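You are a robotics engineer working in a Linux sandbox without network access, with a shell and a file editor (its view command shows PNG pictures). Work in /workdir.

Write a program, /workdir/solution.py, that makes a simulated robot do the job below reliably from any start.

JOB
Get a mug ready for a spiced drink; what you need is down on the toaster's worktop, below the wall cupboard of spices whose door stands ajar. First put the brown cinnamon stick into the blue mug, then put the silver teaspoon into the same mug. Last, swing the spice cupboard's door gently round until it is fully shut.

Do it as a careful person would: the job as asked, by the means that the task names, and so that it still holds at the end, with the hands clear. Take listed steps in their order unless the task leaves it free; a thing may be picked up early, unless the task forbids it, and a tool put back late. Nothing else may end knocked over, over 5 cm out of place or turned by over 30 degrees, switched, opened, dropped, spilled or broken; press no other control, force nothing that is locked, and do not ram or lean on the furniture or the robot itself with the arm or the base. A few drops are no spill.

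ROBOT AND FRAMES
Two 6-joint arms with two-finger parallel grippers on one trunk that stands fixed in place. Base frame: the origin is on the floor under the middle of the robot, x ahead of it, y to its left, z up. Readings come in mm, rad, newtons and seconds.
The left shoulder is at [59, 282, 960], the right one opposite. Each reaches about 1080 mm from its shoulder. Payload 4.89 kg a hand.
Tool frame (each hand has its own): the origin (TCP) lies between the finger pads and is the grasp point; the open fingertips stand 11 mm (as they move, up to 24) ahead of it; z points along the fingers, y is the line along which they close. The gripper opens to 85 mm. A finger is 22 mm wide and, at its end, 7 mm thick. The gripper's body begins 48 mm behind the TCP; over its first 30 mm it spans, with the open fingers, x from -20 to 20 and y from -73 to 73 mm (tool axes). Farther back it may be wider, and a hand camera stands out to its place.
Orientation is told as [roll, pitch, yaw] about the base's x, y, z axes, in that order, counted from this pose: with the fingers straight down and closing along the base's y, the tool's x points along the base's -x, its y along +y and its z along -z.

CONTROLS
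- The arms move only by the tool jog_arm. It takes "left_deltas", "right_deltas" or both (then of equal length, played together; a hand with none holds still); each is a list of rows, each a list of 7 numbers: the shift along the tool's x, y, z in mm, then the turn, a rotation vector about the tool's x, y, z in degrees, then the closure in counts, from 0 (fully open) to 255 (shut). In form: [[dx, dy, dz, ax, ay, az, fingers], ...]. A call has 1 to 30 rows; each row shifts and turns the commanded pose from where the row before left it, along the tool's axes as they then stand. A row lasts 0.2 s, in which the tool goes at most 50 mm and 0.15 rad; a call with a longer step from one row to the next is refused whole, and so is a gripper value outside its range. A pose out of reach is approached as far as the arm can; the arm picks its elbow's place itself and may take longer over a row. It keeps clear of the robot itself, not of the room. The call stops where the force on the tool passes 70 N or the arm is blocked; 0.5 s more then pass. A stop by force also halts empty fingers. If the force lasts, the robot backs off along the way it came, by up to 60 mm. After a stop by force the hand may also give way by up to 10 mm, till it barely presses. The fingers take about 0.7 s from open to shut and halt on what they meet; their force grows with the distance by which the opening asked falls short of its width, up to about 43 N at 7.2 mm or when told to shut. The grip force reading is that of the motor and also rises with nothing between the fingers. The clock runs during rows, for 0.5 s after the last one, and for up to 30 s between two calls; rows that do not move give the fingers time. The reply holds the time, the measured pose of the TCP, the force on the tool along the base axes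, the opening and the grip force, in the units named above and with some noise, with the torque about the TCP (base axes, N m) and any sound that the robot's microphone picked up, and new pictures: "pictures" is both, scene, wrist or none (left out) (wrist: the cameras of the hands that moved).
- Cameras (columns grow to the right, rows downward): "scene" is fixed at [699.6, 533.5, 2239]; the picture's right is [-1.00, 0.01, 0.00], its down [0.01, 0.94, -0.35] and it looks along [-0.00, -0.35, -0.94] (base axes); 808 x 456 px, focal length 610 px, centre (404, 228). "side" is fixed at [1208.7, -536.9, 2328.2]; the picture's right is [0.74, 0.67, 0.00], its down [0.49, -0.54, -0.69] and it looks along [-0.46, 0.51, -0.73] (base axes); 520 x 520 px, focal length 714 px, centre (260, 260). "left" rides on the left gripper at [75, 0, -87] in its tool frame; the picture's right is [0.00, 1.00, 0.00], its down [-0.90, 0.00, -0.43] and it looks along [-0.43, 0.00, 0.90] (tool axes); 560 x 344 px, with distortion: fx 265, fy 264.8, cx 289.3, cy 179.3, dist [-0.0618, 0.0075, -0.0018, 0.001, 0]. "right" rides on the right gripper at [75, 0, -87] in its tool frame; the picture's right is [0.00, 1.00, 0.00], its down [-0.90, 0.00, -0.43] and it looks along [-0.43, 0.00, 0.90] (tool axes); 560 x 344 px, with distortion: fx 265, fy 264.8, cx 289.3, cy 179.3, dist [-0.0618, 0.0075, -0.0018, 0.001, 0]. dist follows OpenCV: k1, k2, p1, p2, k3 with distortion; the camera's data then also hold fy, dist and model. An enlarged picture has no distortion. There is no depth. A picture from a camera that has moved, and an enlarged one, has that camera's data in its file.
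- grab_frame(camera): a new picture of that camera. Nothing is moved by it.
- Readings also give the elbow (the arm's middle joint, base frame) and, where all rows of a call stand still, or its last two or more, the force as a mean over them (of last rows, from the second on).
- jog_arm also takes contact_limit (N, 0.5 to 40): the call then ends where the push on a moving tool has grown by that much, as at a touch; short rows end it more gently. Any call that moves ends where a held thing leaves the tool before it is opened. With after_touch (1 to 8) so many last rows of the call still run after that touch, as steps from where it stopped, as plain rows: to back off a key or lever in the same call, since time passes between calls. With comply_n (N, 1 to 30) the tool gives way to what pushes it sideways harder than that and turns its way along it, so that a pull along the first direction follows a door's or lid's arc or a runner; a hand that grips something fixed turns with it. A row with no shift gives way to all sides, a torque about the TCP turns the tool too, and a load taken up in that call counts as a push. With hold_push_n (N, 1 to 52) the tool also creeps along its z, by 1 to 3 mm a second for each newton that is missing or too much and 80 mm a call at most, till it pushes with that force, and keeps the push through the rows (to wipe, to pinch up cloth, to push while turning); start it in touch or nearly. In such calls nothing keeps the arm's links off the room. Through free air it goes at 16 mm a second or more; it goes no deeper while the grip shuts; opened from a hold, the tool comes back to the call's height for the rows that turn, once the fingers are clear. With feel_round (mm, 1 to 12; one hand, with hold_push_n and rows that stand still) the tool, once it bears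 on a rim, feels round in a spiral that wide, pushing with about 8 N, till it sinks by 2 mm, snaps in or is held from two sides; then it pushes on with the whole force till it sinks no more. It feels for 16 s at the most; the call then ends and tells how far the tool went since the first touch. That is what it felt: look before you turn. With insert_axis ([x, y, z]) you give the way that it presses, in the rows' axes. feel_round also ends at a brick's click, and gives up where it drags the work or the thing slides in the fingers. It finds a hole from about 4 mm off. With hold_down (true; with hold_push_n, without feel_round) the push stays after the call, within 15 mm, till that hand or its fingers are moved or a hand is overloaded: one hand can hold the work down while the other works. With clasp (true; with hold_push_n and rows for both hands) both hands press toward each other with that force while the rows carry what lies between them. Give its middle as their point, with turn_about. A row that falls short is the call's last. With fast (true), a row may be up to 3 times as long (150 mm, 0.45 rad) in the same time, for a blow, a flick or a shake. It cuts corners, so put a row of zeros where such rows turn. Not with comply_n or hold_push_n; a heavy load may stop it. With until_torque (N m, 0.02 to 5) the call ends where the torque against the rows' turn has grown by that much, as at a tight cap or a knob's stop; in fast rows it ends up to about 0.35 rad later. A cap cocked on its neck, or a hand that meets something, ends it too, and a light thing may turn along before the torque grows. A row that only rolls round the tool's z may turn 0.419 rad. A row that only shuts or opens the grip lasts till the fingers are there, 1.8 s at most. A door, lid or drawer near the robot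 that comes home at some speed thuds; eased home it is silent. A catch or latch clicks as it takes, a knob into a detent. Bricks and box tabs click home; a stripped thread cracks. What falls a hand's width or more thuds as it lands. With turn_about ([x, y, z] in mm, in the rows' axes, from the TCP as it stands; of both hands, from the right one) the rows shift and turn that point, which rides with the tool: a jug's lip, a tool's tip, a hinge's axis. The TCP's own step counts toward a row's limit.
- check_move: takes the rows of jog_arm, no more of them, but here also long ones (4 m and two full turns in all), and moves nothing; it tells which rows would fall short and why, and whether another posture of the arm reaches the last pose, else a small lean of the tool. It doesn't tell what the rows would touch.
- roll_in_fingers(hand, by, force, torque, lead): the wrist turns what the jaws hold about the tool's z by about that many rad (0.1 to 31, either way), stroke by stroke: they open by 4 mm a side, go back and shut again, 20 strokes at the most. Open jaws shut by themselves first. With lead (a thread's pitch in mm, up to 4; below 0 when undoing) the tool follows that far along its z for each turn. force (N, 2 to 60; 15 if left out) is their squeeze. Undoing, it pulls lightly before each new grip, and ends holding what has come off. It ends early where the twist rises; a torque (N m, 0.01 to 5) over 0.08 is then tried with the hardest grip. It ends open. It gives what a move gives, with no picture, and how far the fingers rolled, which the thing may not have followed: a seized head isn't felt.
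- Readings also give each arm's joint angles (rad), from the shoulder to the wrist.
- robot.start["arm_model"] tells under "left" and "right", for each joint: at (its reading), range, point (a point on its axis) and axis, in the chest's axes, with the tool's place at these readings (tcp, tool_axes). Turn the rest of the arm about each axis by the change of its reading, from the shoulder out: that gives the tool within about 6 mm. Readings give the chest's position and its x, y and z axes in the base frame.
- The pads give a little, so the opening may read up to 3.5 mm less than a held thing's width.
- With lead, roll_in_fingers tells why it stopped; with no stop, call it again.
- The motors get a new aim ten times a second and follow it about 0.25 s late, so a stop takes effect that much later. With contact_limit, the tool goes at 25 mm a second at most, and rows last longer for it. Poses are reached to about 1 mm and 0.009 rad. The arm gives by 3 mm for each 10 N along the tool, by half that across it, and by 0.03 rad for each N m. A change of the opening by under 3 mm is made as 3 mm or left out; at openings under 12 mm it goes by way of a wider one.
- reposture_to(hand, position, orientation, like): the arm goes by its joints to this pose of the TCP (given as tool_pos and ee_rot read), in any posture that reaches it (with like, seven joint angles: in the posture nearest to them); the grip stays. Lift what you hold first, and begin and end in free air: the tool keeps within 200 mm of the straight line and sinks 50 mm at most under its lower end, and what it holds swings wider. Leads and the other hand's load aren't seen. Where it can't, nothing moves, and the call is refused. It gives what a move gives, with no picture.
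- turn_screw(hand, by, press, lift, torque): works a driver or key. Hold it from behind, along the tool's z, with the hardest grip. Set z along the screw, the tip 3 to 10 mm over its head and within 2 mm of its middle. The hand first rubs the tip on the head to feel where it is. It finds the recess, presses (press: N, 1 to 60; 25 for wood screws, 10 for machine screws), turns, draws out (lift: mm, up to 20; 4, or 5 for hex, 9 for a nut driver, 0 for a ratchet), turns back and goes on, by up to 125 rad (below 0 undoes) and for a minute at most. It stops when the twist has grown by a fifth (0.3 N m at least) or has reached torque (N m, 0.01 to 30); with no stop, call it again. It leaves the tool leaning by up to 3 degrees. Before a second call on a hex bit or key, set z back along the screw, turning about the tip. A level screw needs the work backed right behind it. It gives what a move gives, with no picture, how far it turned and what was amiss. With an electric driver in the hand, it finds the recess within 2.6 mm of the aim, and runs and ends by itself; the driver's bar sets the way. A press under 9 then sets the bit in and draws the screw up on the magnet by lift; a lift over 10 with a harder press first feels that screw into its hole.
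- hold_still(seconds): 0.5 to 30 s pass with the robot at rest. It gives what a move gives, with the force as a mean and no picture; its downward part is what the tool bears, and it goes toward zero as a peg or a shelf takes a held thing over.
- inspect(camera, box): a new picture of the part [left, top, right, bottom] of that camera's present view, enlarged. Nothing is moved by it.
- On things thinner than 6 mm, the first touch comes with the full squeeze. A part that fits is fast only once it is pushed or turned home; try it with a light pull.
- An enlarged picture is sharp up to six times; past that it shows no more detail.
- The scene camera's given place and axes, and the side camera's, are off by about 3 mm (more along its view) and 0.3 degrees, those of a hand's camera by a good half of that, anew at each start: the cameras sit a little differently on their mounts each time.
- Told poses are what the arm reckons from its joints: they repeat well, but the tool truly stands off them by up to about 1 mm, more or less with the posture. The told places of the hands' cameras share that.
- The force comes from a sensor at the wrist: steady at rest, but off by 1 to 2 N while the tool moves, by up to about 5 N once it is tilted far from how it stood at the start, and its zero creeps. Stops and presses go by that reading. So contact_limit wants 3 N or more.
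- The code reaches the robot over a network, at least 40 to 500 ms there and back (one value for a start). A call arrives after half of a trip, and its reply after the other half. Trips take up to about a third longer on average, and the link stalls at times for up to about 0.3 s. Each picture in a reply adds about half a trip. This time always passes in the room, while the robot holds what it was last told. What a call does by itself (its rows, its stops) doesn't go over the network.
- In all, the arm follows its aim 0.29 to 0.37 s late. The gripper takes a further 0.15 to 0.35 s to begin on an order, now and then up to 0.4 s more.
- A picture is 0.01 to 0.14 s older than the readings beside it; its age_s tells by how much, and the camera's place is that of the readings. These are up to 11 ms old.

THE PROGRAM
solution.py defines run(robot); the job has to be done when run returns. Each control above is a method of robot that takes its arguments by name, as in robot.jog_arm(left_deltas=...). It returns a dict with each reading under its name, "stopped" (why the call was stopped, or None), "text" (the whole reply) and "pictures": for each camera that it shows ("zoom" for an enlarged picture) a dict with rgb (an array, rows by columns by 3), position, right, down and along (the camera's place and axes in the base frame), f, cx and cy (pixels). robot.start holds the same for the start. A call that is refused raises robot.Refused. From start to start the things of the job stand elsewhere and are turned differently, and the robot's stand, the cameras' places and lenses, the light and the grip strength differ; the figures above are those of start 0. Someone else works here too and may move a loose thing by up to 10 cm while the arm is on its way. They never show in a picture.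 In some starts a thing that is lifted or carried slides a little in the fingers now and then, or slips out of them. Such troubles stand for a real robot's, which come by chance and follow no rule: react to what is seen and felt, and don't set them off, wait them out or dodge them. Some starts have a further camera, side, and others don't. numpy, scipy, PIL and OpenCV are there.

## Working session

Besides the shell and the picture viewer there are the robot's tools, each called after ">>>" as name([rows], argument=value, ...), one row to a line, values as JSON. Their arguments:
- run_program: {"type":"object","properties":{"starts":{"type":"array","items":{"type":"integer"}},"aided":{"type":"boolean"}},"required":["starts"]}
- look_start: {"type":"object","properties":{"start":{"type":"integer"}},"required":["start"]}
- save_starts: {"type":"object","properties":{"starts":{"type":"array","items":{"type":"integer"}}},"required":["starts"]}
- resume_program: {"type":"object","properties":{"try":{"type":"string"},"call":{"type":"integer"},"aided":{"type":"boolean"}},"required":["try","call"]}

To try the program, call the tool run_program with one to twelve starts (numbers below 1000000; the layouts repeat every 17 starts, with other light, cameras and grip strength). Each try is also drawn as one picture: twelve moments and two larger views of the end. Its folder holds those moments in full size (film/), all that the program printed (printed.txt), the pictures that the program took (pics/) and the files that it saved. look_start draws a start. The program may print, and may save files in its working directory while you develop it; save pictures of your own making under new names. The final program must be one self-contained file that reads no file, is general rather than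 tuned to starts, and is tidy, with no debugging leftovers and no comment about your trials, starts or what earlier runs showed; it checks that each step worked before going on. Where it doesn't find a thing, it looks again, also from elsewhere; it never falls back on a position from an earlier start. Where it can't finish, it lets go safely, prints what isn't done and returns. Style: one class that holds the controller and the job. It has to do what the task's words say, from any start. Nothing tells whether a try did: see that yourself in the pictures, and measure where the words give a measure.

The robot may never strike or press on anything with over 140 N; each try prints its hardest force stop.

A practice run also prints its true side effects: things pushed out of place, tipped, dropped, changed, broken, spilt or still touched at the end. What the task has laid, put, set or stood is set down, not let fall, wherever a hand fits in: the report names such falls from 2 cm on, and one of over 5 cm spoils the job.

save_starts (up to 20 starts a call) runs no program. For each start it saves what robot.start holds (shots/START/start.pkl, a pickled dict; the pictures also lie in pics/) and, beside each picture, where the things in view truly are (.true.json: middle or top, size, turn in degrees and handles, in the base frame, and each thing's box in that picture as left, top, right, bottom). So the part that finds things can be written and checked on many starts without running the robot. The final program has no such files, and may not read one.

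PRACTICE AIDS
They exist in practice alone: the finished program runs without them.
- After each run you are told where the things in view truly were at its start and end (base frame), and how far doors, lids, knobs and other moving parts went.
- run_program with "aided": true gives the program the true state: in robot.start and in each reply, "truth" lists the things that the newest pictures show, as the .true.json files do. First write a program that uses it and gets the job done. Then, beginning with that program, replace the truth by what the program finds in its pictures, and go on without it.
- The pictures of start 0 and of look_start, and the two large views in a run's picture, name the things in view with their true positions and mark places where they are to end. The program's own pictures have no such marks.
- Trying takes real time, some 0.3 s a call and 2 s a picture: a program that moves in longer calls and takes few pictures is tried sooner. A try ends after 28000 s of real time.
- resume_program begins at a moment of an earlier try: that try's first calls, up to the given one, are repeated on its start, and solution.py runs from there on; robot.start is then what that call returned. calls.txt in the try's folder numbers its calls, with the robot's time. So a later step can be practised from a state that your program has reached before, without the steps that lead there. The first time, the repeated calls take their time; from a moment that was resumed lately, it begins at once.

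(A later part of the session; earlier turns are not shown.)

```bash
cd /workdir && cat solution.py | head -700
```

```text
"""Put the cinnamon stick and then the teaspoon into the blue mug, and shut the spice cupboard.

A pose is (x, y, z, heading, lean): the TCP, the way the hand faces, and how far the fingers are
raised from straight down toward that way. The pads always stay upright, so a thing gripped by its
tail with a leaning hand hangs tip down once the hand leans the other way.
Lengths are in mm, angles in rad.
"""
from itertools import product
from math import comb

import cv2
import numpy as np
from scipy.ndimage import map_coordinates
from scipy.optimize import least_squares, minimize
from scipy.spatial.transform import Rotation

UP = np.array([0.0, 0.0, 1.0])
RISE = np.array([0.0, 0.0, 1.0, 0.0, 0.0])
TURN = np.array([0.0, 0.0, 0.0, 1.0, 0.0])
# Weights that make a length of a change of pose.
SPAN = np.array([1.0, 1.0, 1.0, 150.0, 150.0])

# The kitchen, measured from the worktop's corner by the cooker: u along the front edge, w to the wall.
TOP, UNDERSIDE = 910.0, 874.0
WORKTOP = np.array([500.0, 345.0])
# Where the wood ends, as first point, last point and inward way: front, cooker, far end, toaster's foot.
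EDGES = np.array([[[20, 1], [450, 1], [0, 1]], [[-8, 20], [-8, 330], [1, 0]],
                  [[496, 50], [496, 345], [-1, 0]], [[220, 342], [320, 342], [0, -1]]], float)
FURNITURE = np.array([
    [[132, 345, TOP], [460, 530, 1100]],     # toaster
    [[-8, 415, TOP], [100, 525, 1165]],      # jar
    [[20, 360, 1240], [550, 700, 2100]],     # spice cupboard
    [[-620, 310, 1440], [22, 700, 2100]],    # hood
    [[-620, -60, 0], [-5, 700, 930]],        # cooker
    [[-620, 300, TOP], [-60, 700, 1090]],    # pans on its back burners
    [[-620, 640, 0], [1500, 800, 2400]],     # wall
])
HINGE = np.array([545.0, 345.0])
DOOR_WIDTH, DOOR_THICK, DOOR_FOOT, DOOR_HEAD = 517.0, 18.0, 1310.0, 2036.0
DOOR_PARTS = np.array([
    [[0, -DOOR_THICK, DOOR_FOOT], [DOOR_WIDTH, 0, DOOR_HEAD]],
    [[461, 0, 1340], [481, 36, 1595]],       # handle
])
# The door's free edge, foot and head, outside and inside: first point, last point, and the two faces that meet there.
DOOR_EDGES = np.array([[(start, side, low), (DOOR_WIDTH, side, high), rim, (0, out, 0)]
                       for side, out in ((0, 1), (-DOOR_THICK, -1)) for start, low, high, rim in (
                           (DOOR_WIDTH, DOOR_FOOT, DOOR_HEAD, (1, 0, 0)), (100, DOOR_FOOT, DOOR_FOOT, -UP),
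                           (100, DOOR_HEAD, DOOR_HEAD, UP))])
# Nearer to shut than these openings, the door's outline can't be told from the cupboard's.
OPENINGS = np.arange(np.radians(14), np.radians(100), 0.008)

MUG, STICK, SPOON = "blue mug", "cinnamon stick", "teaspoon"
MUG_RADIUS, MUG_WALL, MUG_FLOOR, MUG_RIM, MUG_HANDLE = 39.0, 4.0, TOP + 6, TOP + 92, 78.0
CIRCLE = np.radians(np.arange(0.0, 360.0, 4.0))
# The middle line of the mug's handle, as distance from the mug's axis and height.
HANDLE_LINE = np.array([[48, 79], [56, 79], [64, 78], [71, 71], [73, 62], [73, 52], [73, 42], [71, 33],
                        [64, 26], [56, 25], [48, 25]]) + [0.0, TOP]
LENGTH = {STICK: 75.0, SPOON: 135.0}
AXIS_HEIGHT = {STICK: 4.5, SPOON: 4.0}
# Half width at distances from the tip, the end that goes into the mug first.
OUTLINE = {
    STICK: ([0, 75], [5.2, 5.2]),
    SPOON: ([0, 4, 12, 22, 32, 40, 46, 70, 100, 122, 131, 135], [1, 7, 11.5, 13, 11, 6, 2.6, 2.6, 4.5, 6, 5, 1]),
}
# Grips: distances from the tail, and leans of the hand in degrees, the best ones first.
GRIPS = {STICK: ([8], [-50, -42, -34, -25, -15]), SPOON: ([16, 26], [-20, -30, -10, 0])}
# The opening asked for a hold; the stick is brittle and gets a light squeeze.
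SQUEEZE = {STICK: 7.0, SPOON: 0.0}
# The least score of a match. A place's doubt grows with the camera's distance and as sight and score fall.
FOUND = {MUG: 0.4, STICK: 0.48, SPOON: 0.35}
SURE = 350.0
# Views of the worktop, whole and part by part: spot, distance, and the hand's turns and leans in degrees.
TURNS, LEANS = np.array([0, 20, -20, 40, -40, 60, -60]), np.array([15, 5, 25, 35])
VIEWS = [((250, 170), 330, TURNS + 20, LEANS + 10)]
VIEWS += [(spot, 250, TURNS, LEANS) for spot in ((120, 80), (400, 80), (400, 270), (230, 280), (70, 300))]
VIEWS += [((300, 200), 280, TURNS + 80, LEANS), ((200, 200), 280, TURNS - 70, LEANS)]
# Views of the door's foot from below.
DOOR_VIEWS = [((250, 150), 430, TURNS + 40, LEANS + 80), ((250, 150), 400, TURNS + 55, LEANS + 92)]

PAD_HALF, PAD_THICK, TIP = 11.0, 7.0, 24.5
SHUT, LOOSE, OPEN, WIDEST = 0.0, 20.0, 30.0, 85.0
HOVER, DRAG = 40.0, 50.0
# The hand camera's place, and a line of sight that passes well clear of the fingers (tool frame).
CAMERA, SIGHT = np.array([75.0, 0.0, -87.0]), np.array([-0.3, 0.0, 0.954])


class SpicedMug:
    """The controller of the left arm and the job that it does."""

    def __init__(self, robot):
        self.robot = robot
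        self.state = robot.start
        self.rng = np.random.default_rng(0)
        self.gap = min(float(self.reading("gripper_width")), WIDEST)
        self.heading = 0.0
        self.clicked = False
        self.load = self.picked_at = None
        self.corner = self.room = self.door = None
        self.waiting, self.stood = [STICK, SPOON], set()
        self.places, self.doubt, self.edge_marks = {}, {}, {}
        self.handle_votes = np.zeros(len(CIRCLE))
        self.other_arm = np.array(self.state["right_tool_pos"]) + np.array([[[-450, -90, -30], [110, 90, 600]]])
        self.read_arm()

    # ---------------------------------------------------------------- arm and hand

    def read_arm(self):
        """Take the link lengths from the arm's model."""
        model = self.state["arm_model"]["left"]
        point, across = np.array(model["point"]), np.array(model["axis"][1])
        offset = (point - point[0]) @ across
        flat = point - np.outer(offset, across)
        down = np.array(model["tool_axes"][2])
        self.base = self.state["chest position"] + point[0]
        self.upper_side, self.fore_side, self.wrist_side = offset[2], offset[3], offset[5]
        self.upper = np.linalg.norm(flat[3] - flat[2])
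        self.fore = np.linalg.norm(flat[4] - flat[3])
        self.link = np.linalg.norm(np.cross(point[6] - point[5], down))
        self.tool = (np.array(model["tcp"]) - point[5]) @ down

    @staticmethod
    def way(angle):
        """Level unit vectors at these angles."""
        return np.stack([np.cos(angle), np.sin(angle), np.zeros_like(angle)], -1)

    @staticmethod
    def bearing(vector):
        return np.arctan2(vector[1], vector[0])

    @staticmethod
    def wrap(angle):
        return (angle + np.pi) % (2 * np.pi) - np.pi

    @classmethod
    def axes(cls, poses):
        """The tool's x, y and z, as rows."""
        ahead, lean = cls.way(poses[..., 3]), poses[..., 4:5]
        return np.stack([-np.cos(lean) * ahead - np.sin(lean) * UP, np.cross(UP, ahead),
                         np.sin(lean) * ahead - np.cos(lean) * UP], -2)

    def reading(self, name):
        return np.array(self.state[f"left_{name}"], float)

    def tool_axes(self):
        return (Rotation.from_euler("xyz", self.reading("ee_rot")).as_matrix() * [-1, 1, -1]).T

    def pose(self):
        """The measured pose, with the heading counted through from the last one."""
        _, y, z = self.tool_axes()
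        heading = self.heading + self.wrap(self.bearing(y) - np.pi / 2 - self.heading)
        return np.array([*self.reading("tool_pos"), heading, np.arctan2(z @ self.way(heading), -z[2])])

    def arm_balls(self, poses, axes):
        """Centres and radii of balls that cover the arm, and how much play its joints have left."""
        wrist = poses[:, :3] - self.tool * axes[:, 2]
        reach = wrist - self.base
        span = np.maximum(np.hypot(reach[:, 0], reach[:, 1]), abs(self.wrist_side) + 1)
        yaw = self.bearing(reach.T) - np.arcsin(self.wrist_side / span)
        ahead, across = self.way(yaw), self.way(yaw + np.pi / 2)
        link = np.cross(axes[:, 2], across)
        bend = np.linalg.norm(link, axis=1)
        link /= np.maximum(bend, 1e-6)[:, None]
        knuckle = wrist - self.link * link
        out, high = ((knuckle - self.base) * ahead).sum(1), knuckle[:, 2] - self.base[2]
        far = np.hypot(out, high)
        lift = np.arctan2(high, out) + np.arccos(
            np.clip((self.upper ** 2 + far ** 2 - self.fore ** 2) / (2 * self.upper * far), -1, 1))
        elbow = self.base + self.upper * (np.cos(lift)[:, None] * ahead + np.sin(lift)[:, None] * UP)
        fore_end = knuckle + (self.fore_side - self.wrist_side) * across
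        twist = np.arctan2(-(link * axes[:, 1]).sum(1), -(link * axes[:, 0]).sum(1))
        twist = poses[:, 3] - yaw + self.wrap(twist - poses[:, 3] + yaw)
        play = np.min([4 * (168 - np.degrees(abs(twist))), 2 * (np.degrees(np.arcsin(np.minimum(bend, 1))) - 20),
                       self.upper + self.fore - 5 - far, far - 250], 0)
        centres = [wrist + (knuckle - wrist) * t for t in (0.4, 0.8, 1.22)]
        centres += [knuckle + (fore_end - knuckle) * t for t in (0.35, 0.7, 1.1)]
        centres += [fore_end + (elbow + self.fore_side * across - fore_end) * t for t in np.linspace(0, 1, 9)]
        centres += [elbow + self.upper_side * across]
        return np.stack(centres, 1), np.array([46] * 13 + [55, 65, 75]), play

    @classmethod
    def hand_balls(cls, gap, load):
        """Balls (x, y, z, radius) that cover the hand and its load, in the tool frame."""
        half = gap / 2
        back = 13 * (max(half - 5, 0) / 37.5) ** 2
        finger = [(side * x, half + y, z - back, r) for side in (-1, 1) for x, y, z, r in (
            (6, 3.5, 19, 6.5), (5.5, 5, 8, 7.5), (5, 6, -3, 8), (5, 9, -14, 10), (10, 7, -27, 11), (5, 24, -23, 10.5))]
        finger += [(0, 39 + 0.6 * half, -42, 15), (0, 54 + 0.2 * half, -63, 15), (0, 12 + half / 2, -52, 22),
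                   (0, 22, -82, 25)]
        body = [(0, 0, z, 43) for z in (-118, -150, -185, -222, -262)]
        body += [(-40, 0, -100, 28), (80, 0, -98, 21), (52, 0, -112, 12)]
        balls = np.array(finger + [(x, -y, z, r) for x, y, z, r in finger] + body)
        return balls if load is None else np.vstack([balls, cls.load_balls(*load)])

    @staticmethod
    def load_balls(name, tip, tail):
        """Balls that cover the held stick or spoon."""
        at = np.linspace(5, LENGTH[name] - 5, int(LENGTH[name] / 9))
        side = np.maximum(np.interp(at, *OUTLINE[name]) - 5.5, 0)
        line = tip + np.outer(at / LENGTH[name], tail - tip)
        wide = side > 1
        shift = np.outer(side[wide], [0, 1, 0])
        centres = np.vstack([line[~wide], line[wide] + shift, line[wide] - shift])
        return np.c_[centres, np.full(len(centres), 5.5)]

    def balls(self, poses, gap, load):
        """Centres and radii of the balls of hand, load and arm for a list of poses, and the joints' play."""
        axes, hand = self.axes(poses), self.hand_balls(gap, load)
        arm, arm_radii, play = self.arm_balls(poses, axes)
        return np.concatenate([poses[:, None, :3] + hand[:, :3] @ axes, arm], 1), np.r_[hand[:, 3], arm_radii], play

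    # ---------------------------------------------------------------- the room

    def set_room(self, x, y, angle):
        """Place the kitchen by the middle of the worktop and the way of its front edge."""
        self.room = np.array([self.way(angle), self.way(angle + np.pi / 2), UP])
        self.corner = np.array([x, y, 0]) - np.append(WORKTOP / 2, 0) @ self.room

    def to_room(self, points):
        return (points - self.corner) @ self.room.T

    def from_room(self, u, w, z):
        return self.corner + np.stack(np.broadcast_arrays(u, w, z), -1) @ self.room

    def door_axes(self, angle):
        """Rows: from the hinge to the free edge, out of the door's face, and up."""
        cos, sin = np.cos(angle), np.sin(angle)
        return np.array([[-cos, -sin, 0], [sin, -cos, 0], [0, 0, 1]]) @ self.room

    @staticmethod
    def box_distance(points, boxes):
        """Signed distance to the nearest of some upright boxes."""
        parts = [np.ascontiguousarray(points[..., i], np.float32) for i in range(3)]
        nearest = np.inf
        for low, high in np.asarray(boxes, np.float32):
            x, y, z = (np.maximum(a - part, part - b) for a, b, part in zip(low, high, parts))
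            outside = np.sqrt(np.maximum(x, 0) ** 2 + np.maximum(y, 0) ** 2 + np.maximum(z, 0) ** 2)
            nearest = np.minimum(nearest, outside + np.minimum(np.maximum(np.maximum(x, y), z), 0))
        return nearest

    @staticmethod
    def segment_distance(points, first, last):
        """Distance to segments, and how far along them the nearest points lie (0 to 1)."""
        along = last - first
        part = np.clip(((points - first) * along).sum(-1) / ((along ** 2).sum(-1) + 1e-9), 0, 1)
        return np.linalg.norm(first + part[..., None] * along - points, axis=-1), part

    def mug_distance(self, points, hollow):
        """Distance to the mug's wall alone, or to all of it; an unseen mug may stand anywhere."""
        over = points[..., 2] - MUG_RIM
        if MUG not in self.places:
            return over
        offset = points - self.places[MUG]
        radius = np.hypot(offset[..., 0], offset[..., 1])
        out = abs(radius - MUG_RADIUS + MUG_WALL / 2) - MUG_WALL / 2 if hollow else radius - MUG_RADIUS
        body = np.hypot(np.maximum(out, 0), np.maximum(over, 0)) + np.minimum(np.maximum(out, over), 0)
        if SPOON in self.stood:
            body = np.minimum(body, np.hypot(np.maximum(radius - 45, 0), np.maximum(abs(over - 15) - 20, 0)) - 17)
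        if self.handle_votes.max() < 0.1:
            return np.minimum(body, np.hypot(np.maximum(abs(radius - 60) - 18, 0), np.maximum(over + 8, 0)))
        way = CIRCLE[self.handle_votes.argmax()]
        local = offset @ np.array([self.way(way), self.way(way + np.pi / 2), UP]).T
        return np.minimum(body, self.box_distance(local, [[[MUG_RADIUS, -10, TOP], [MUG_HANDLE, 10, MUG_RIM - 6]]]))

    def door_distance(self, points, angle):
        """Distance to the door, at this opening or else at its own; an unseen door may be anywhere in its swing."""
        offset, angle = points - self.from_room(*HINGE, 0.0), self.door if angle is None else angle
        if angle is None:
            return np.maximum(np.hypot(offset[..., 0], offset[..., 1]) - DOOR_WIDTH, DOOR_FOOT - offset[..., 2])
        return self.box_distance(offset @ self.door_axes(angle).T, DOOR_PARTS)

    def clearance(self, poses, gap, load=None, hollow=False, door=None):
        """For each pose the room left to furniture and joint limits, to the mug, and to the worktop."""
        centres, radii, play = self.balls(poses.reshape(-1, 5), gap, load)
        height = centres[..., 2] - TOP
        fixed = np.min([self.box_distance(self.to_room(centres), FURNITURE), self.door_distance(centres, door),
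                        self.box_distance(centres, self.other_arm), np.where(radii > 12, height + 10, np.inf)], 0)
< truncated lines 277-467 >
...gle in np.linspace(0, self.door, 6)], (0, 1))
        return holds[np.argmax(np.minimum(room, 35) - 0.05 * np.arange(len(holds)))]

    # ---------------------------------------------------------------- pictures

    def grab(self, camera):
        return self.robot.grab_frame(camera=camera)["pictures"][camera]

    def room_pictures(self):
        """New pictures of the cameras that are fixed in the room."""
        return [self.grab(camera) for camera in ("scene", "side") if camera in self.robot.start["pictures"]]

    @staticmethod
    def project(picture, points):
        """Columns and rows of points in a picture, and whether it holds them."""
        local = (points - picture["position"]) @ np.array([picture[key] for key in ("right", "down", "along")]).T
        x, y = (np.clip(local[..., i] / np.maximum(local[..., 2], 1e-6), -2, 2) for i in (0, 1))
        k1, k2, p1, p2, k3 = picture.get("dist", np.zeros(5))
        r2 = x * x + y * y
        gain = 1 + r2 * (k1 + r2 * (k2 + r2 * k3))
        column = picture["cx"] + picture["f"] * (x * gain + 2 * p1 * x * y + p2 * (r2 + 2 * x * x))
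        row = picture["cy"] + picture.get("fy", picture["f"]) * (y * gain + p1 * (r2 + 2 * y * y) + 2 * p2 * x * y)
        height, width = picture["rgb"].shape[:2]
        inside = (column > 1) & (column < width - 2) & (row > 1) & (row < height - 2)
        return column.astype(np.float32) - 0.5, row.astype(np.float32) - 0.5, inside

    def colours(self, picture, points):
        """Log colours of a hand picture at a grid of points, and which of these the hand leaves in sight."""
        column, row, clear = self.project(picture, points)
        rgb = cv2.remap(picture["rgb"].astype(np.float32), column, row, cv2.INTER_LINEAR)
        balls = self.hand_balls(float(self.reading("gripper_width")), self.load)
        balls = balls[balls[:, 2] > CAMERA[2]]
        centres = self.reading("tool_pos") + balls[:, :3] @ self.tool_axes() - picture["position"]
        rays = (points - picture["position"]).astype(np.float32)
        rays /= np.linalg.norm(rays, axis=-1, keepdims=True)
        for centre, radius in zip(centres.astype(np.float32), balls[:, 3]):
            clear &= rays @ centre < np.sqrt(centre @ centre - (radius + 2) ** 2)
        return np.log(rgb + 12), clear

    @staticmethod
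    def tint(picture, channel, share):
        """A percentile of log(red / channel) over the picture's lighter half; the wood sets the high ones."""
        logs = np.log(picture["rgb"][::2, ::2] + 12.0)
        lit = logs[logs[..., 1] >= np.median(logs[..., 1])]
        return np.percentile(lit[:, 0] - lit[:, channel], share)

    def woodiness(self, picture, points):
        """How much like pale wood the picture is at these points (0 to 1), and which of them are in sight."""
        logs, clear = self.colours(picture, points)
        grey, wood = self.tint(picture, 2, [15, 90])
        warm = (logs[..., 0] - logs[..., 2] - grey) / max(wood - grey, 0.1) * 1.3 - 0.15
        light = (logs[..., 1] - np.log(np.percentile(picture["rgb"][..., 1], 90) + 12) + 1.3) / 0.5
        return np.clip(warm, 0, 1) * np.clip(light, 0, 1), clear

    def blueness(self, picture, points):
        """How much like the mug's glaze the picture is at these points (0 to 1), and which of them are in sight."""
        logs, clear = self.colours(picture, points)
        blue = (self.tint(picture, 2, 80) - logs[..., 0] + logs[..., 2] - 0.24) / 0.32
        return np.where(clear, np.clip(blue, 0, 1), 0.3), clear

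    def on_mug(self, picture, points, margin, mug):
        """Which points fall on the body of a mug that stands there, in this picture."""
        camera = np.array(picture["position"])
        slopes = (points - camera)[..., :2] / np.minimum((points - camera)[..., 2:], -1)
        foot, head = (camera[:2] + slopes * (z - camera[2]) for z in (TOP, MUG_RIM + margin))
        return self.segment_distance(mug[:2], foot, head)[0] < MUG_RADIUS + margin

    @staticmethod
    def disc(size):
        return cv2.getStructuringElement(cv2.MORPH_ELLIPSE, (size, size))

    @staticmethod
    def grid(low, high, cell):
        return np.stack(np.meshgrid(np.arange(low[0], high[0], cell), np.arange(low[1], high[1], cell)), -1)

    @staticmethod
    def match(field, grid, points, weights, turns):
        """Fit a template of weighted points to a map: its score, place and angle."""
        origin, cell = grid[0, 0], grid[0, 1, 0] - grid[0, 0, 0]
        field = field.astype(np.float32)
        coarse, step = cv2.blur(field, (2, 2))[::2, ::2], 2 * cell
        size = np.linalg.norm(points, axis=1).max()
        reach = int(size / step) + 1

        def turned(angle):
            return points @ np.array([[np.cos(angle), np.sin(angle)], [-np.sin(angle), np.cos(angle)]])

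        def misfit(guess):
            at = (turned(guess[2] / size) + guess[:2] - origin) / cell
            return -map_coordinates(field, at.T[::-1], order=1) @ weights

        peaks = []
        for angle in turns:
            kernel = np.zeros((2 * reach + 1,) * 2, np.float32)
            np.add.at(kernel, tuple(np.rint(turned(angle) / step).astype(int).T[::-1] + reach), weights)
            _, peak, _, at = cv2.minMaxLoc(cv2.filter2D(coarse, -1, kernel, borderType=cv2.BORDER_CONSTANT))
            peaks.append((-peak, *(origin + step * np.array(at)), angle * size))
        fits = [minimize(misfit, peak[1:], method="Nelder-Mead",
                         options=dict(initial_simplex=peak[1:] + step * np.eye(4, 3), xatol=0.1, fatol=1e-4))
                for peak in sorted(peaks)[:3]]
        best = min(fits, key=lambda fit: fit.fun)
        return -best.fun, best.x[:2], best.x[2] / size

    def find_worktop(self, picture):
        """Set the room's frame by the worktop's outline; tells whether that was in the picture."""
        grid = self.grid((100, -600), (1300, 900), 5.0)
        wood, clear = self.woodiness(picture, np.dstack([grid, np.full(grid.shape[:2], TOP)]))
        depths = np.array([-30, -20, -10, 10, 20, 30])
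        bands = [np.linspace(first, last, 50) + depth * inward for depth in depths for first, last, inward in EDGES[:3]]
        score, middle, angle = self.match(np.where(clear, wood, 0.5), grid, np.vstack(bands) - WORKTOP / 2,
                                          np.repeat(np.sign(depths), 150) / 450, np.radians(np.arange(-120, 61, 3)))
        self.set_room(*middle, angle)
        self.edge_marks = {}
        return score > 0.3 and self.trace_worktop(picture)

    def trace_worktop(self, picture):
        """Mark where the wood ends in one more picture and fit the frame to all marks; tells whether they suffice."""
        sees_front = self.to_room(picture["position"])[1] < 0
        for edge, (first, last, inward) in enumerate(EDGES):
            strip = np.linspace(first, last, 50)[:, None] + np.arange(-26, 27.0)[:, None] * inward
            points = self.from_room(strip[..., 0], strip[..., 1], UNDERSIDE if edge == 0 and sees_front else TOP)
            wood, clear = self.woodiness(picture, points)
            rise = np.gradient(cv2.blur(wood, (5, 3)), axis=1).argmax(1)
            for step in np.flatnonzero(clear.all(1) & (wood[:, -8:].mean(1) > wood.min(1) + 0.35)):
                self.edge_marks.setdefault((edge, step), []).append(points[step, rise[step]])
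        if len(self.edge_marks) < 40:
            return False
        marks = np.array([np.median(points, 0) for points in self.edge_marks.values()])
        edges = EDGES[[edge for edge, _ in self.edge_marks]]

        def gaps(guess):
            self.set_room(*guess[:2], guess[2] / 300)
            return ((self.to_room(marks)[:, :2] - edges[:, 0]) * edges[:, 2]).sum(1)

        guess = [*self.from_room(*WORKTOP / 2, 0.0)[:2], 300 * self.bearing(self.room[0])]
        gaps(least_squares(gaps, guess, loss="soft_l1", f_scale=3.0).x)
        return True

    def door_support(self, picture):
        """For each opening, the length in pixels by which the door's outline would lie on the picture's edges."""
        logs = cv2.GaussianBlur(np.log(picture["rgb"] + np.float32(20)), (0, 0), 1.2)
        right, down = cv2.Sobel(logs, -1, 1, 0) / 8, cv2.Sobel(logs, -1, 0, 1) / 8
        slopes = np.stack([right * right, 2 * right * down, down * down], -1).sum(2)
        edges = np.vstack([DOOR_EDGES @ self.door_axes(angle) for angle in OPENINGS])
        points = self.from_room(*HINGE, 0.0) + np.linspace(edges[:, 0], edges[:, 1], 60, axis=1)
        rays = picture["position"] - points
        outline = (edges[:, 2:] * rays[:, :1]).sum(-1).prod(-1) < 0
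        column, row, inside = self.project(picture, points)
        x, y = np.gradient(column, axis=1), np.gradient(row, axis=1)
        length = np.hypot(x, y) + 1e-6
        x, y, weight = x / length, y / length, inside * np.minimum(length, 8)
        slack, fit = np.float32(10 * picture["f"] / np.linalg.norm(rays, axis=-1)), 0
        for shift in np.linspace(-1, 1, 21, dtype=np.float32):
            beside = column + shift * slack * y, row - shift * slack * x
            xx, xy, yy = cv2.split(cv2.remap(slopes, *beside, cv2.INTER_LINEAR))
            across, along = xx * y * y - xy * x * y + yy * x * x, xx * x * x + xy * x * y + yy * y * y
            fit = np.maximum(fit, (weight * across / (across + 30 * along + 1e-3)).sum(1) * (1 - 0.35 * shift ** 2))
        return (outline * (fit - 0.3 * weight.sum(1))).reshape(len(OPENINGS), -1).sum(1)

    def find_door(self, pictures):
        """The door's opening, or None unless the pictures together show it open beyond doubt."""
        support = sum(self.door_support(picture) for picture in pictures)
        angle = OPENINGS[support.argmax()]
        needed = max(65 + 30 * len(pictures), 1.6 * support[abs(OPENINGS - angle) > np.radians(8)].max())
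        return angle if support.max() > needed and angle > OPENINGS[8] else None

    def find_mug(self, picture, grid):
        """The score and place of the best blue ring at rim height with blue below it, and what is in sight there."""
        points = self.from_room(grid[..., 0], grid[..., 1], MUG_RIM)
        blue, clear = self.blueness(picture, points)
        radii, weights = (15, 27, 31, 36.5, 38, 43.5), np.array([-0.1, -0.2, -0.3, 0.5, 0.5, -0.3])
        rings = np.vstack([radius * self.way(CIRCLE)[:, :2] for radius in radii])
        score, middle, _ = self.match(blue, grid, rings, np.repeat(weights, len(CIRCLE)) / len(CIRCLE), [0.0])
        place = self.from_room(*middle, 0.0)
        outside = clear & (np.linalg.norm(grid - middle, axis=-1) > MUG_RADIUS + 3)
        body, around = self.on_mug(picture, points, -3, place), self.on_mug(picture, points, 16, place)
        around &= ~self.on_mug(picture, points, 6, place)
        body, around = (blue[outside & part].sum() / ((outside & part).sum() + 100) for part in (body, around))
        return score + 0.3 * (body - around), place, clear

    def contrasts(self, picture, grid):
        """For the stick and the spoon, how much each spot of the worktop is like it, and which spots can tell."""
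        points = self.from_room(grid[..., 0], grid[..., 1], TOP + 4)
        logs, clear = self.colours(picture, points)
        for part in (0.0, 0.15, 0.3, 0.45, 0.6):
            clear &= self.box_distance(self.to_room(points + part * (picture["position"] - points)), FURNITURE[:2]) > 10
        blue = np.uint8(self.tint(picture, 2, 80) - logs[..., 0] + logs[..., 2] > 0.6)
        blue = cv2.morphologyEx(cv2.morphologyEx(blue, cv2.MORPH_OPEN, self.disc(5)), cv2.MORPH_CLOSE, self.disc(25))
        clear &= cv2.dilate(blue, self.disc(11)) == 0
        if MUG in self.places:
            clear &= ~self.on_mug(picture, points, 4, self.places[MUG])
        on_top = clear & (grid > 4).all(-1) & (grid[..., 0] < WORKTOP[0] - 14)
        shades = np.dstack([logs[..., 1], logs[..., 0] - logs[..., 2], logs[..., 0] - logs[..., 1]])
        plain = on_top.astype(np.float32)
        for size in (61, 41, 41):
            sums = cv2.blur(cv2.blur(np.dstack([shades * plain[..., None], plain]), (size, size)), (size, size))
            light, warmth, red = np.moveaxis(shades - sums[..., :3] / (sums[..., 3:] + 1e-6), -1, 0)
            plain = on_top / (1 + (light / 0.12) ** 4 + (warmth / 0.06) ** 4)
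        brown = np.clip(red / 0.2 - 0.4, 0, 1)
        steel = np.linalg.norm([np.maximum(light, 0) / 0.2, np.minimum(light + 0.12, 0) / 0.45,
                                np.minimum(warmth, 0) / 0.12], axis=0)
        steel = np.float32(np.clip(steel - 0.15, 0, 1) * (1 - brown))
        broad = cv2.morphologyEx(np.uint8(~on_top | (steel > 0.5)), cv2.MORPH_OPEN, self.disc(47))
        on_top &= cv2.dilate(broad & on_top, self.disc(7)) == 0
        steel = cv2.morphologyEx(steel * on_top, cv2.MORPH_CLOSE, self.disc(11))
        return {STICK: (brown, clear & (sums[..., 3] > 2e-3)), SPOON: (steel, on_top)}

    def find_lying(self, name, grid, field, clear):
        """The score and the (tip, tail) of the best match for the stick or the spoon on the worktop."""
        half, halo = LENGTH[name] / 2, 2.0 if name == SPOON else 0.5
        shape = self.grid((-half - 12, -24), (half + 12.1, 24.1), 1.5).reshape(-1, 2)
        beyond = np.hypot(np.maximum(abs(shape[:, 0]) - half, 0),
                          np.maximum(abs(shape[:, 1]) - np.interp(shape[:, 0] + half, *OUTLINE[name]), 0))
        inner, outer = beyond <= halo, (beyond > halo + 1) & (beyond < halo + 8)
        weights = inner / inner.sum() - 0.8 * outer / outer.sum()
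        known = name in self.places
        believed = self.bearing(np.diff(self.to_room(self.places[name]), axis=0)[0]) if known else 0.0
        fits = [self.match(np.where(clear, field, 0.3), grid, shape[inner | outer], weights[inner | outer],
                           believed + flip + np.radians(np.arange(-90, 90, 5)))
                for flip in ([0, np.pi] if name == SPOON else [0])]
        score, middle, angle = fits[-1] if fits[-1][0] > fits[0][0] + 0.06 * known else fits[0]
        return score, self.from_room(*middle, 0.0) + np.outer([-half, half], self.way(angle) @ self.room)

    def update(self, name, picture, score, place, sight):
        """Weigh a new match against what is known; sight tells how much of the thing at a place the picture shows."""
        known, points = self.places.get(name), np.atleast_2d(place)
        same = known is not None and min(abs(points - known).max(), abs(points[::-1] - known).max()) < 35
        gone = known is None or not same and sight(known) > 0.7
        if score > FOUND[name] and sight(place) > 0.5 and (same or gone or score > 0.6):
            distance = np.linalg.norm(points.mean(0) + MUG_RIM * UP - picture["position"])
            doubt = max(distance, 220) / sight(place) / min(score / 0.7, 1) ** 2
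            if not same or doubt < max(1.2 * self.doubt[name], SURE):
                self.places[name], self.doubt[name] = place, doubt
            if not same and name == MUG:
```

```bash
cd /workdir && sed -n 277,467p solution.py
```

```text
        rooms = np.minimum(fixed, play[:, None] + radii), self.mug_distance(centres, hollow), height
        return np.array([(room - radii).min(1).reshape(poses.shape[:-1]) for room in rooms])

    def other_distance(self, points, name):
        """Distance to what lies on the worktop besides the named thing."""
        for other in set(self.places) - {MUG, name}:
            distance, part = self.segment_distance(points, *self.places[other] + (TOP + AXIS_HEIGHT[other]) * UP)
            return distance - np.interp(part * LENGTH[other], *OUTLINE[other])
        return np.full(points.shape[:-1], np.inf)

    def room_to_grip(self, poses, name):
        """For each pose on the worktop the room that the open hand has there and on its way down."""
        far, mug, _ = self.clearance(poses[:, None] + np.outer([0, HOVER / 2, HOVER], RISE), OPEN).min(-1)
        centres, radii, _ = self.balls(poses, OPEN, None)
        return np.min([far - 4, mug + 4, (self.other_distance(centres, name) - radii).min(1) + 8], 0)

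    # ---------------------------------------------------------------- planning

    @staticmethod
    def curve(knots, count):
        """Poses along Bezier curves."""
        order, t = knots.shape[-2] - 1, np.linspace(0, 1, count)[:, None]
        k = np.arange(order + 1)
        return (np.array([comb(order, i) for i in k]) * t ** k * (1 - t) ** (order - k)) @ knots

    def plan(self, start, goal):
        """A smooth free path, or None; what is carried stays low and well over the worktop."""
        def lack(poses, margins, slope):
            """How far poses fall short of the margins, which taper off to the room that the ends have."""
            tapers = [room + slope * np.linalg.norm((poses - end) * SPAN, axis=-1, keepdims=True)
                      for room, end in zip(at_ends, (start, goal))]
            room = np.moveaxis(self.clearance(poses, self.gap, self.load), 0, -1)
            return np.maximum(np.minimum(np.minimum(*tapers), margins) - room, 0)

        def cost(knots, edge_toll):
            poses = self.curve(knots, 36)
            steps = np.linalg.norm(np.diff(poses, axis=1) * SPAN, axis=-1)
            short = lack(poses, [45, 28, 28], 0.25)
            toll = 1 + (0.15 * short + 0.03 * short ** 2).sum(-1)
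            if self.load is not None:
                middle = self.to_room(poses[..., :3] + (self.load[1] + self.load[2]) / 2 @ self.axes(poses))
                outside = np.maximum(abs(middle[..., :2] - WORKTOP / 2) - WORKTOP / 2 + 90, 0).sum(-1)
                toll += outside / 25 + edge_toll * np.maximum(outside - 50, 0) ** 2 + (middle[..., 2] - TOP) / 60
            return ((steps + 3) * (toll[:, 1:] + toll[:, :-1])).sum(1)

        at_ends = self.clearance(np.array([start, goal]), self.gap, self.load).T
        if at_ends[1].min() < 4:
            return None
        straight = np.linspace(start, goal, 6)
        size = min(1.0, np.linalg.norm((goal - start) * SPAN) / 300 + 0.03)
        for boldness, margin, edge_toll in zip((size, 1, 1.5, 0.6, 1, 1.5, 0.6, 2, 1),
                                               (34, 30, 26, 24, 24, 26, 24, 22, 20),
                                               (0.015, 0.015, 0.01, 0.008, 0.004, 0.001, 0, 0, 0)):
            best, mean = straight, straight
            spread = boldness * np.outer([0, 1, 1, 1, 1, 0], [110, 110, 110, 0.6, 0.5])
            for _ in range(14):
                noise = self.rng.normal(size=(70, 6, 5)) + self.rng.normal(size=(70, 1, 5))
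                knots = np.concatenate([[best], mean + 0.7 * noise * spread])
                elite = knots[np.argsort(cost(knots, edge_toll))[:8]]
                best, mean, spread = elite[0], elite.mean(0), 0.45 * spread + 0.6 * elite.std(0)
            path = self.curve(best, 200)
            if lack(path, [margin, 20, 20], 0.1).max() < 4:
                return path
        return None

    def insertion(self, load):
        """The best path from over the mug to where the load's tip stands on its floor, and its cost."""
        _, tip, tail = load
        mug = self.places[MUG]
        slant = np.arctan2(tip[0] - tail[0], tip[2] - tail[2])
        facing = self.bearing(mug - self.base)

        def paths(*choices):
            turn, steep, swing, short, shift = (choice[..., None] for choice in np.broadcast_arrays(*choices))
            t = np.linspace(1, 0, 7)
            heading, lean = np.broadcast_arrays(facing + turn, slant + steep + swing * t - np.pi / 2)
            poses = np.concatenate([np.zeros(lean.shape + (3,)), heading[..., None], lean[..., None]], -1)
            height = (MUG_FLOOR + 2 + short) * (1 - t) + (MUG_RIM + 25) * t
            foot = mug - (shift * (1 - t ** 2))[..., None] * self.way(heading) + height[..., None] * UP
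            poses[..., :3] = foot - tip @ self.axes(poses)
            return poses

        steep, swing, short = np.array(list(product(np.radians([56, 62, 69, 76, 83, 90]),
                                                    np.radians([0, 20, 40]), [0, 7, 14]))).T[..., None]
        shifts = np.arange(-12, 25, 3.0)
        wall = self.clearance(paths(0.0, steep, swing, short, shifts), LOOSE - 2, load, hollow=True)[1].min(-1)
        shift = shifts[np.argmax(wall - 0.02 * abs(shifts), 1)][:, None]
        turn = np.radians(np.arange(-105, 106, 15))
        poses = paths(turn, steep, swing, short, shift)
        far, wall, _ = self.clearance(poses, LOOSE - 2, load, hollow=True).min(-1)
        cost = (3 * np.maximum(9 - wall, 0) + np.maximum(32 - far, 0) + 4 * abs(turn) + 12 * steep + 6 * swing
                + 1.5 * short + 1e3 * ((far < 14) | (wall < 3)))
        best = np.unravel_index(np.argmin(cost), cost.shape)
        return poses[best], cost[best]

    def grip(self, name, ends, inset, lean, skew=0.0, backward=False):
        """The pose with the pads' lowest corner on the worktop beside the thing, and the load that it gives."""
        tip, tail = ends
        along = (tail - tip) / LENGTH[name]
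        facing = self.bearing(tail - self.base)
        pose = np.array([0, 0, 0, facing + self.wrap(self.bearing(along) + skew + np.pi * backward - facing), lean])
        axes = self.axes(pose)
        corner = np.array([np.clip(100 * lean, -PAD_HALF, PAD_HALF), 0, TIP])
        pose[:3] = tail - inset * along + TOP * UP - corner @ axes
        level = np.array([np.cos(lean), 0, -np.sin(lean)]) * (-1 if backward else 1)
        held = corner + (AXIS_HEIGHT[name] - 1) * axes[:, 2]
        return pose, (name, held + (LENGTH[name] - inset) * level, held - inset * level)

    def rank_grips(self, name, choices):
        """Of choices (cost, inset, lean, skew, backward) those that have room, as (cost, pose, load), best first."""
        ends = self.places[name]
        facing = self.bearing(ends[1] - self.base)
        options = []
        for (cost, *choice), side, lap in product(choices, [ends, ends[::-1]] if name == STICK else [ends], (-1, 0, 1)):
            pose, load = self.grip(name, side, *choice)
            pose += 2 * np.pi * lap * TURN
            options.append((cost + 5 * abs(pose[3] - facing), pose, load))
        rooms = self.room_to_grip(np.array([pose for _, pose, _ in options]), name) if options else []
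        return sorted(((cost + 1.5 * max(27 - room, 0), pose, load) for (cost, pose, load), room in zip(options, rooms)
                       if room > 10), key=lambda option: option[0])

    def tail_grips(self, name):
        """Grips by the tail with which the thing can be stood in the mug."""
        insets, leans = GRIPS[name]
        choices = []
        for inset, lean in product(insets, np.radians(leans)):
            at_mug = self.insertion(self.grip(name, self.places[name], inset, lean)[1])[1]
            cost = at_mug + inset - insets[0] + 25 * abs(lean - np.radians(leans[0]))
            choices += [(cost + 100 * abs(skew), inset, lean, skew, False)
                        for skew in np.radians([0, -7, 7, -14, 14]) if at_mug < 1e3]
        return self.rank_grips(name, choices)

    def any_grips(self, name, insets, skews):
        """Grips at these distances from the tail and angles to the thing (degrees); square on its middle is best."""
        return self.rank_grips(name, [
            (abs(inset - LENGTH[name] / 2) / 4 + 25 * abs(lean) + 100 * abs(skew), inset, lean, skew, backward)
            for inset, lean, skew, backward in product(insets, np.radians([0, -15, -30, -45, 15, 30, 45]),
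                                                       np.radians(skews), (False, True))])

    def way_out(self, name):
        """The shift of a pose that draws the thing best away from the mug, the other thing and the worktop's edges."""
        ends, shifts = self.places[name], DRAG * self.way(CIRCLE)
        moved = np.linspace(*ends, 8) + TOP * UP + np.multiply.outer([0.2, 0.5, 1.0], shifts)[:, :, None]
        inside = (WORKTOP / 2 - abs(self.to_room(moved)[..., :2] - WORKTOP / 2)).min(-1)
        room = np.min([self.mug_distance(moved, False), self.other_distance(moved, name), inside], (0, -1))
        lengthwise = abs(shifts @ (ends[1] - ends[0])) / LENGTH[name]
        return np.r_[shifts[np.argmax(np.minimum(room, 60).sum(0) + 0.3 * lengthwise)], 0, 0]

    def better_place(self, pose, load):
        """Where to lay down what is gripped at this pose, so that it can be taken by its tail; or None."""
        name, tip, tail = load
        insets, leans = GRIPS[name]
        options = []
        for u, w, turn in product(range(120, 401, 70), range(90, 231, 70), np.radians(range(-180, 181, 30))):
            down = pose + turn * TURN
            down[:2] = (self.from_room(u, w, 0.0) - (tip + tail) / 2 @ self.axes(down))[:2]
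            ends = (down[:3] + np.array([tip, tail]) @ self.axes(down)) * [1, 1, 0]
            apart = [self.segment_distance(point, *ends)[0] for other in set(self.places) - {name}
                     for point in np.atleast_2d(self.places[other])]
            if min(apart, default=np.inf) > MUG_HANDLE + 15:
                options.append([down, self.grip(name, ends, insets[0], np.radians(leans[0]))[0]])
        if not options:
            return None
        options = np.array(options)
        room = self.room_to_grip(options.reshape(-1, 5), name).reshape(-1, 2).min(1)
        cost = 20 * np.maximum(30 - room, 0) + np.linalg.norm((options[:, 0] - pose) * [1, 1, 1, 80, 0], axis=1)
        return options[cost.argmin(), 0] if room[cost.argmin()] > 12 else None

    def viewpoint(self, spot, distance, turns, leans):
        """A free pose from which the hand camera sees the spot; the first turn and lean (degrees) are the best."""
        turn, lean, away = np.array(list(product(np.radians(turns), np.radians(leans), (1, 0.85, 1.15, 1.3)))).T
        poses = np.c_[np.zeros((len(turn), 3)), self.bearing(spot - self.base) + turn, lean]
        poses[:, :3] = spot - np.einsum("ni,nij->nj", CAMERA + distance * np.outer(away, SIGHT), self.axes(poses))
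        room = self.clearance(poses, self.gap, self.load).min(0)
        cost = 3 * np.maximum(35 - room, 0) + 20 * (abs(turn - turn[0]) + 2 * abs(lean - lean[0]) + abs(away - 1))
        return poses[np.argmin(cost)]

    def at_door(self, angle, off, reach, turn, share, lean):
        """The pose with the shut fingertips this far off the door's face, when the door is open by that angle."""
        along, out, _ = self.door_axes(angle)
        pose = np.array([0, 0, 0, self.bearing(self.room[1]) + turn + share * max(angle, 0), lean])
        x, y, z = self.axes(pose)
        off += PAD_HALF * abs(x @ out) + PAD_THICK * abs(y @ out)
        pose[:3] = self.from_room(*HINGE, DOOR_FOOT + 60) + reach * along + off * out - TIP * z
        return pose

    def door_hold(self):
        """The way to hold the hand (reach, turn, share of the door's swing, lean) that leaves it the most room."""
        holds = list(product((400, 350), np.radians([0, 15, -15]), (0.2, 0.5, 0.8), np.radians([70, 85, 55])))
        room = np.min([self.clearance(np.array([self.at_door(angle, 40, *hold) for hold in holds]), SHUT, door=angle)
                       for angle in np.linspace(0, self.door, 6)], (0, 1))
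```

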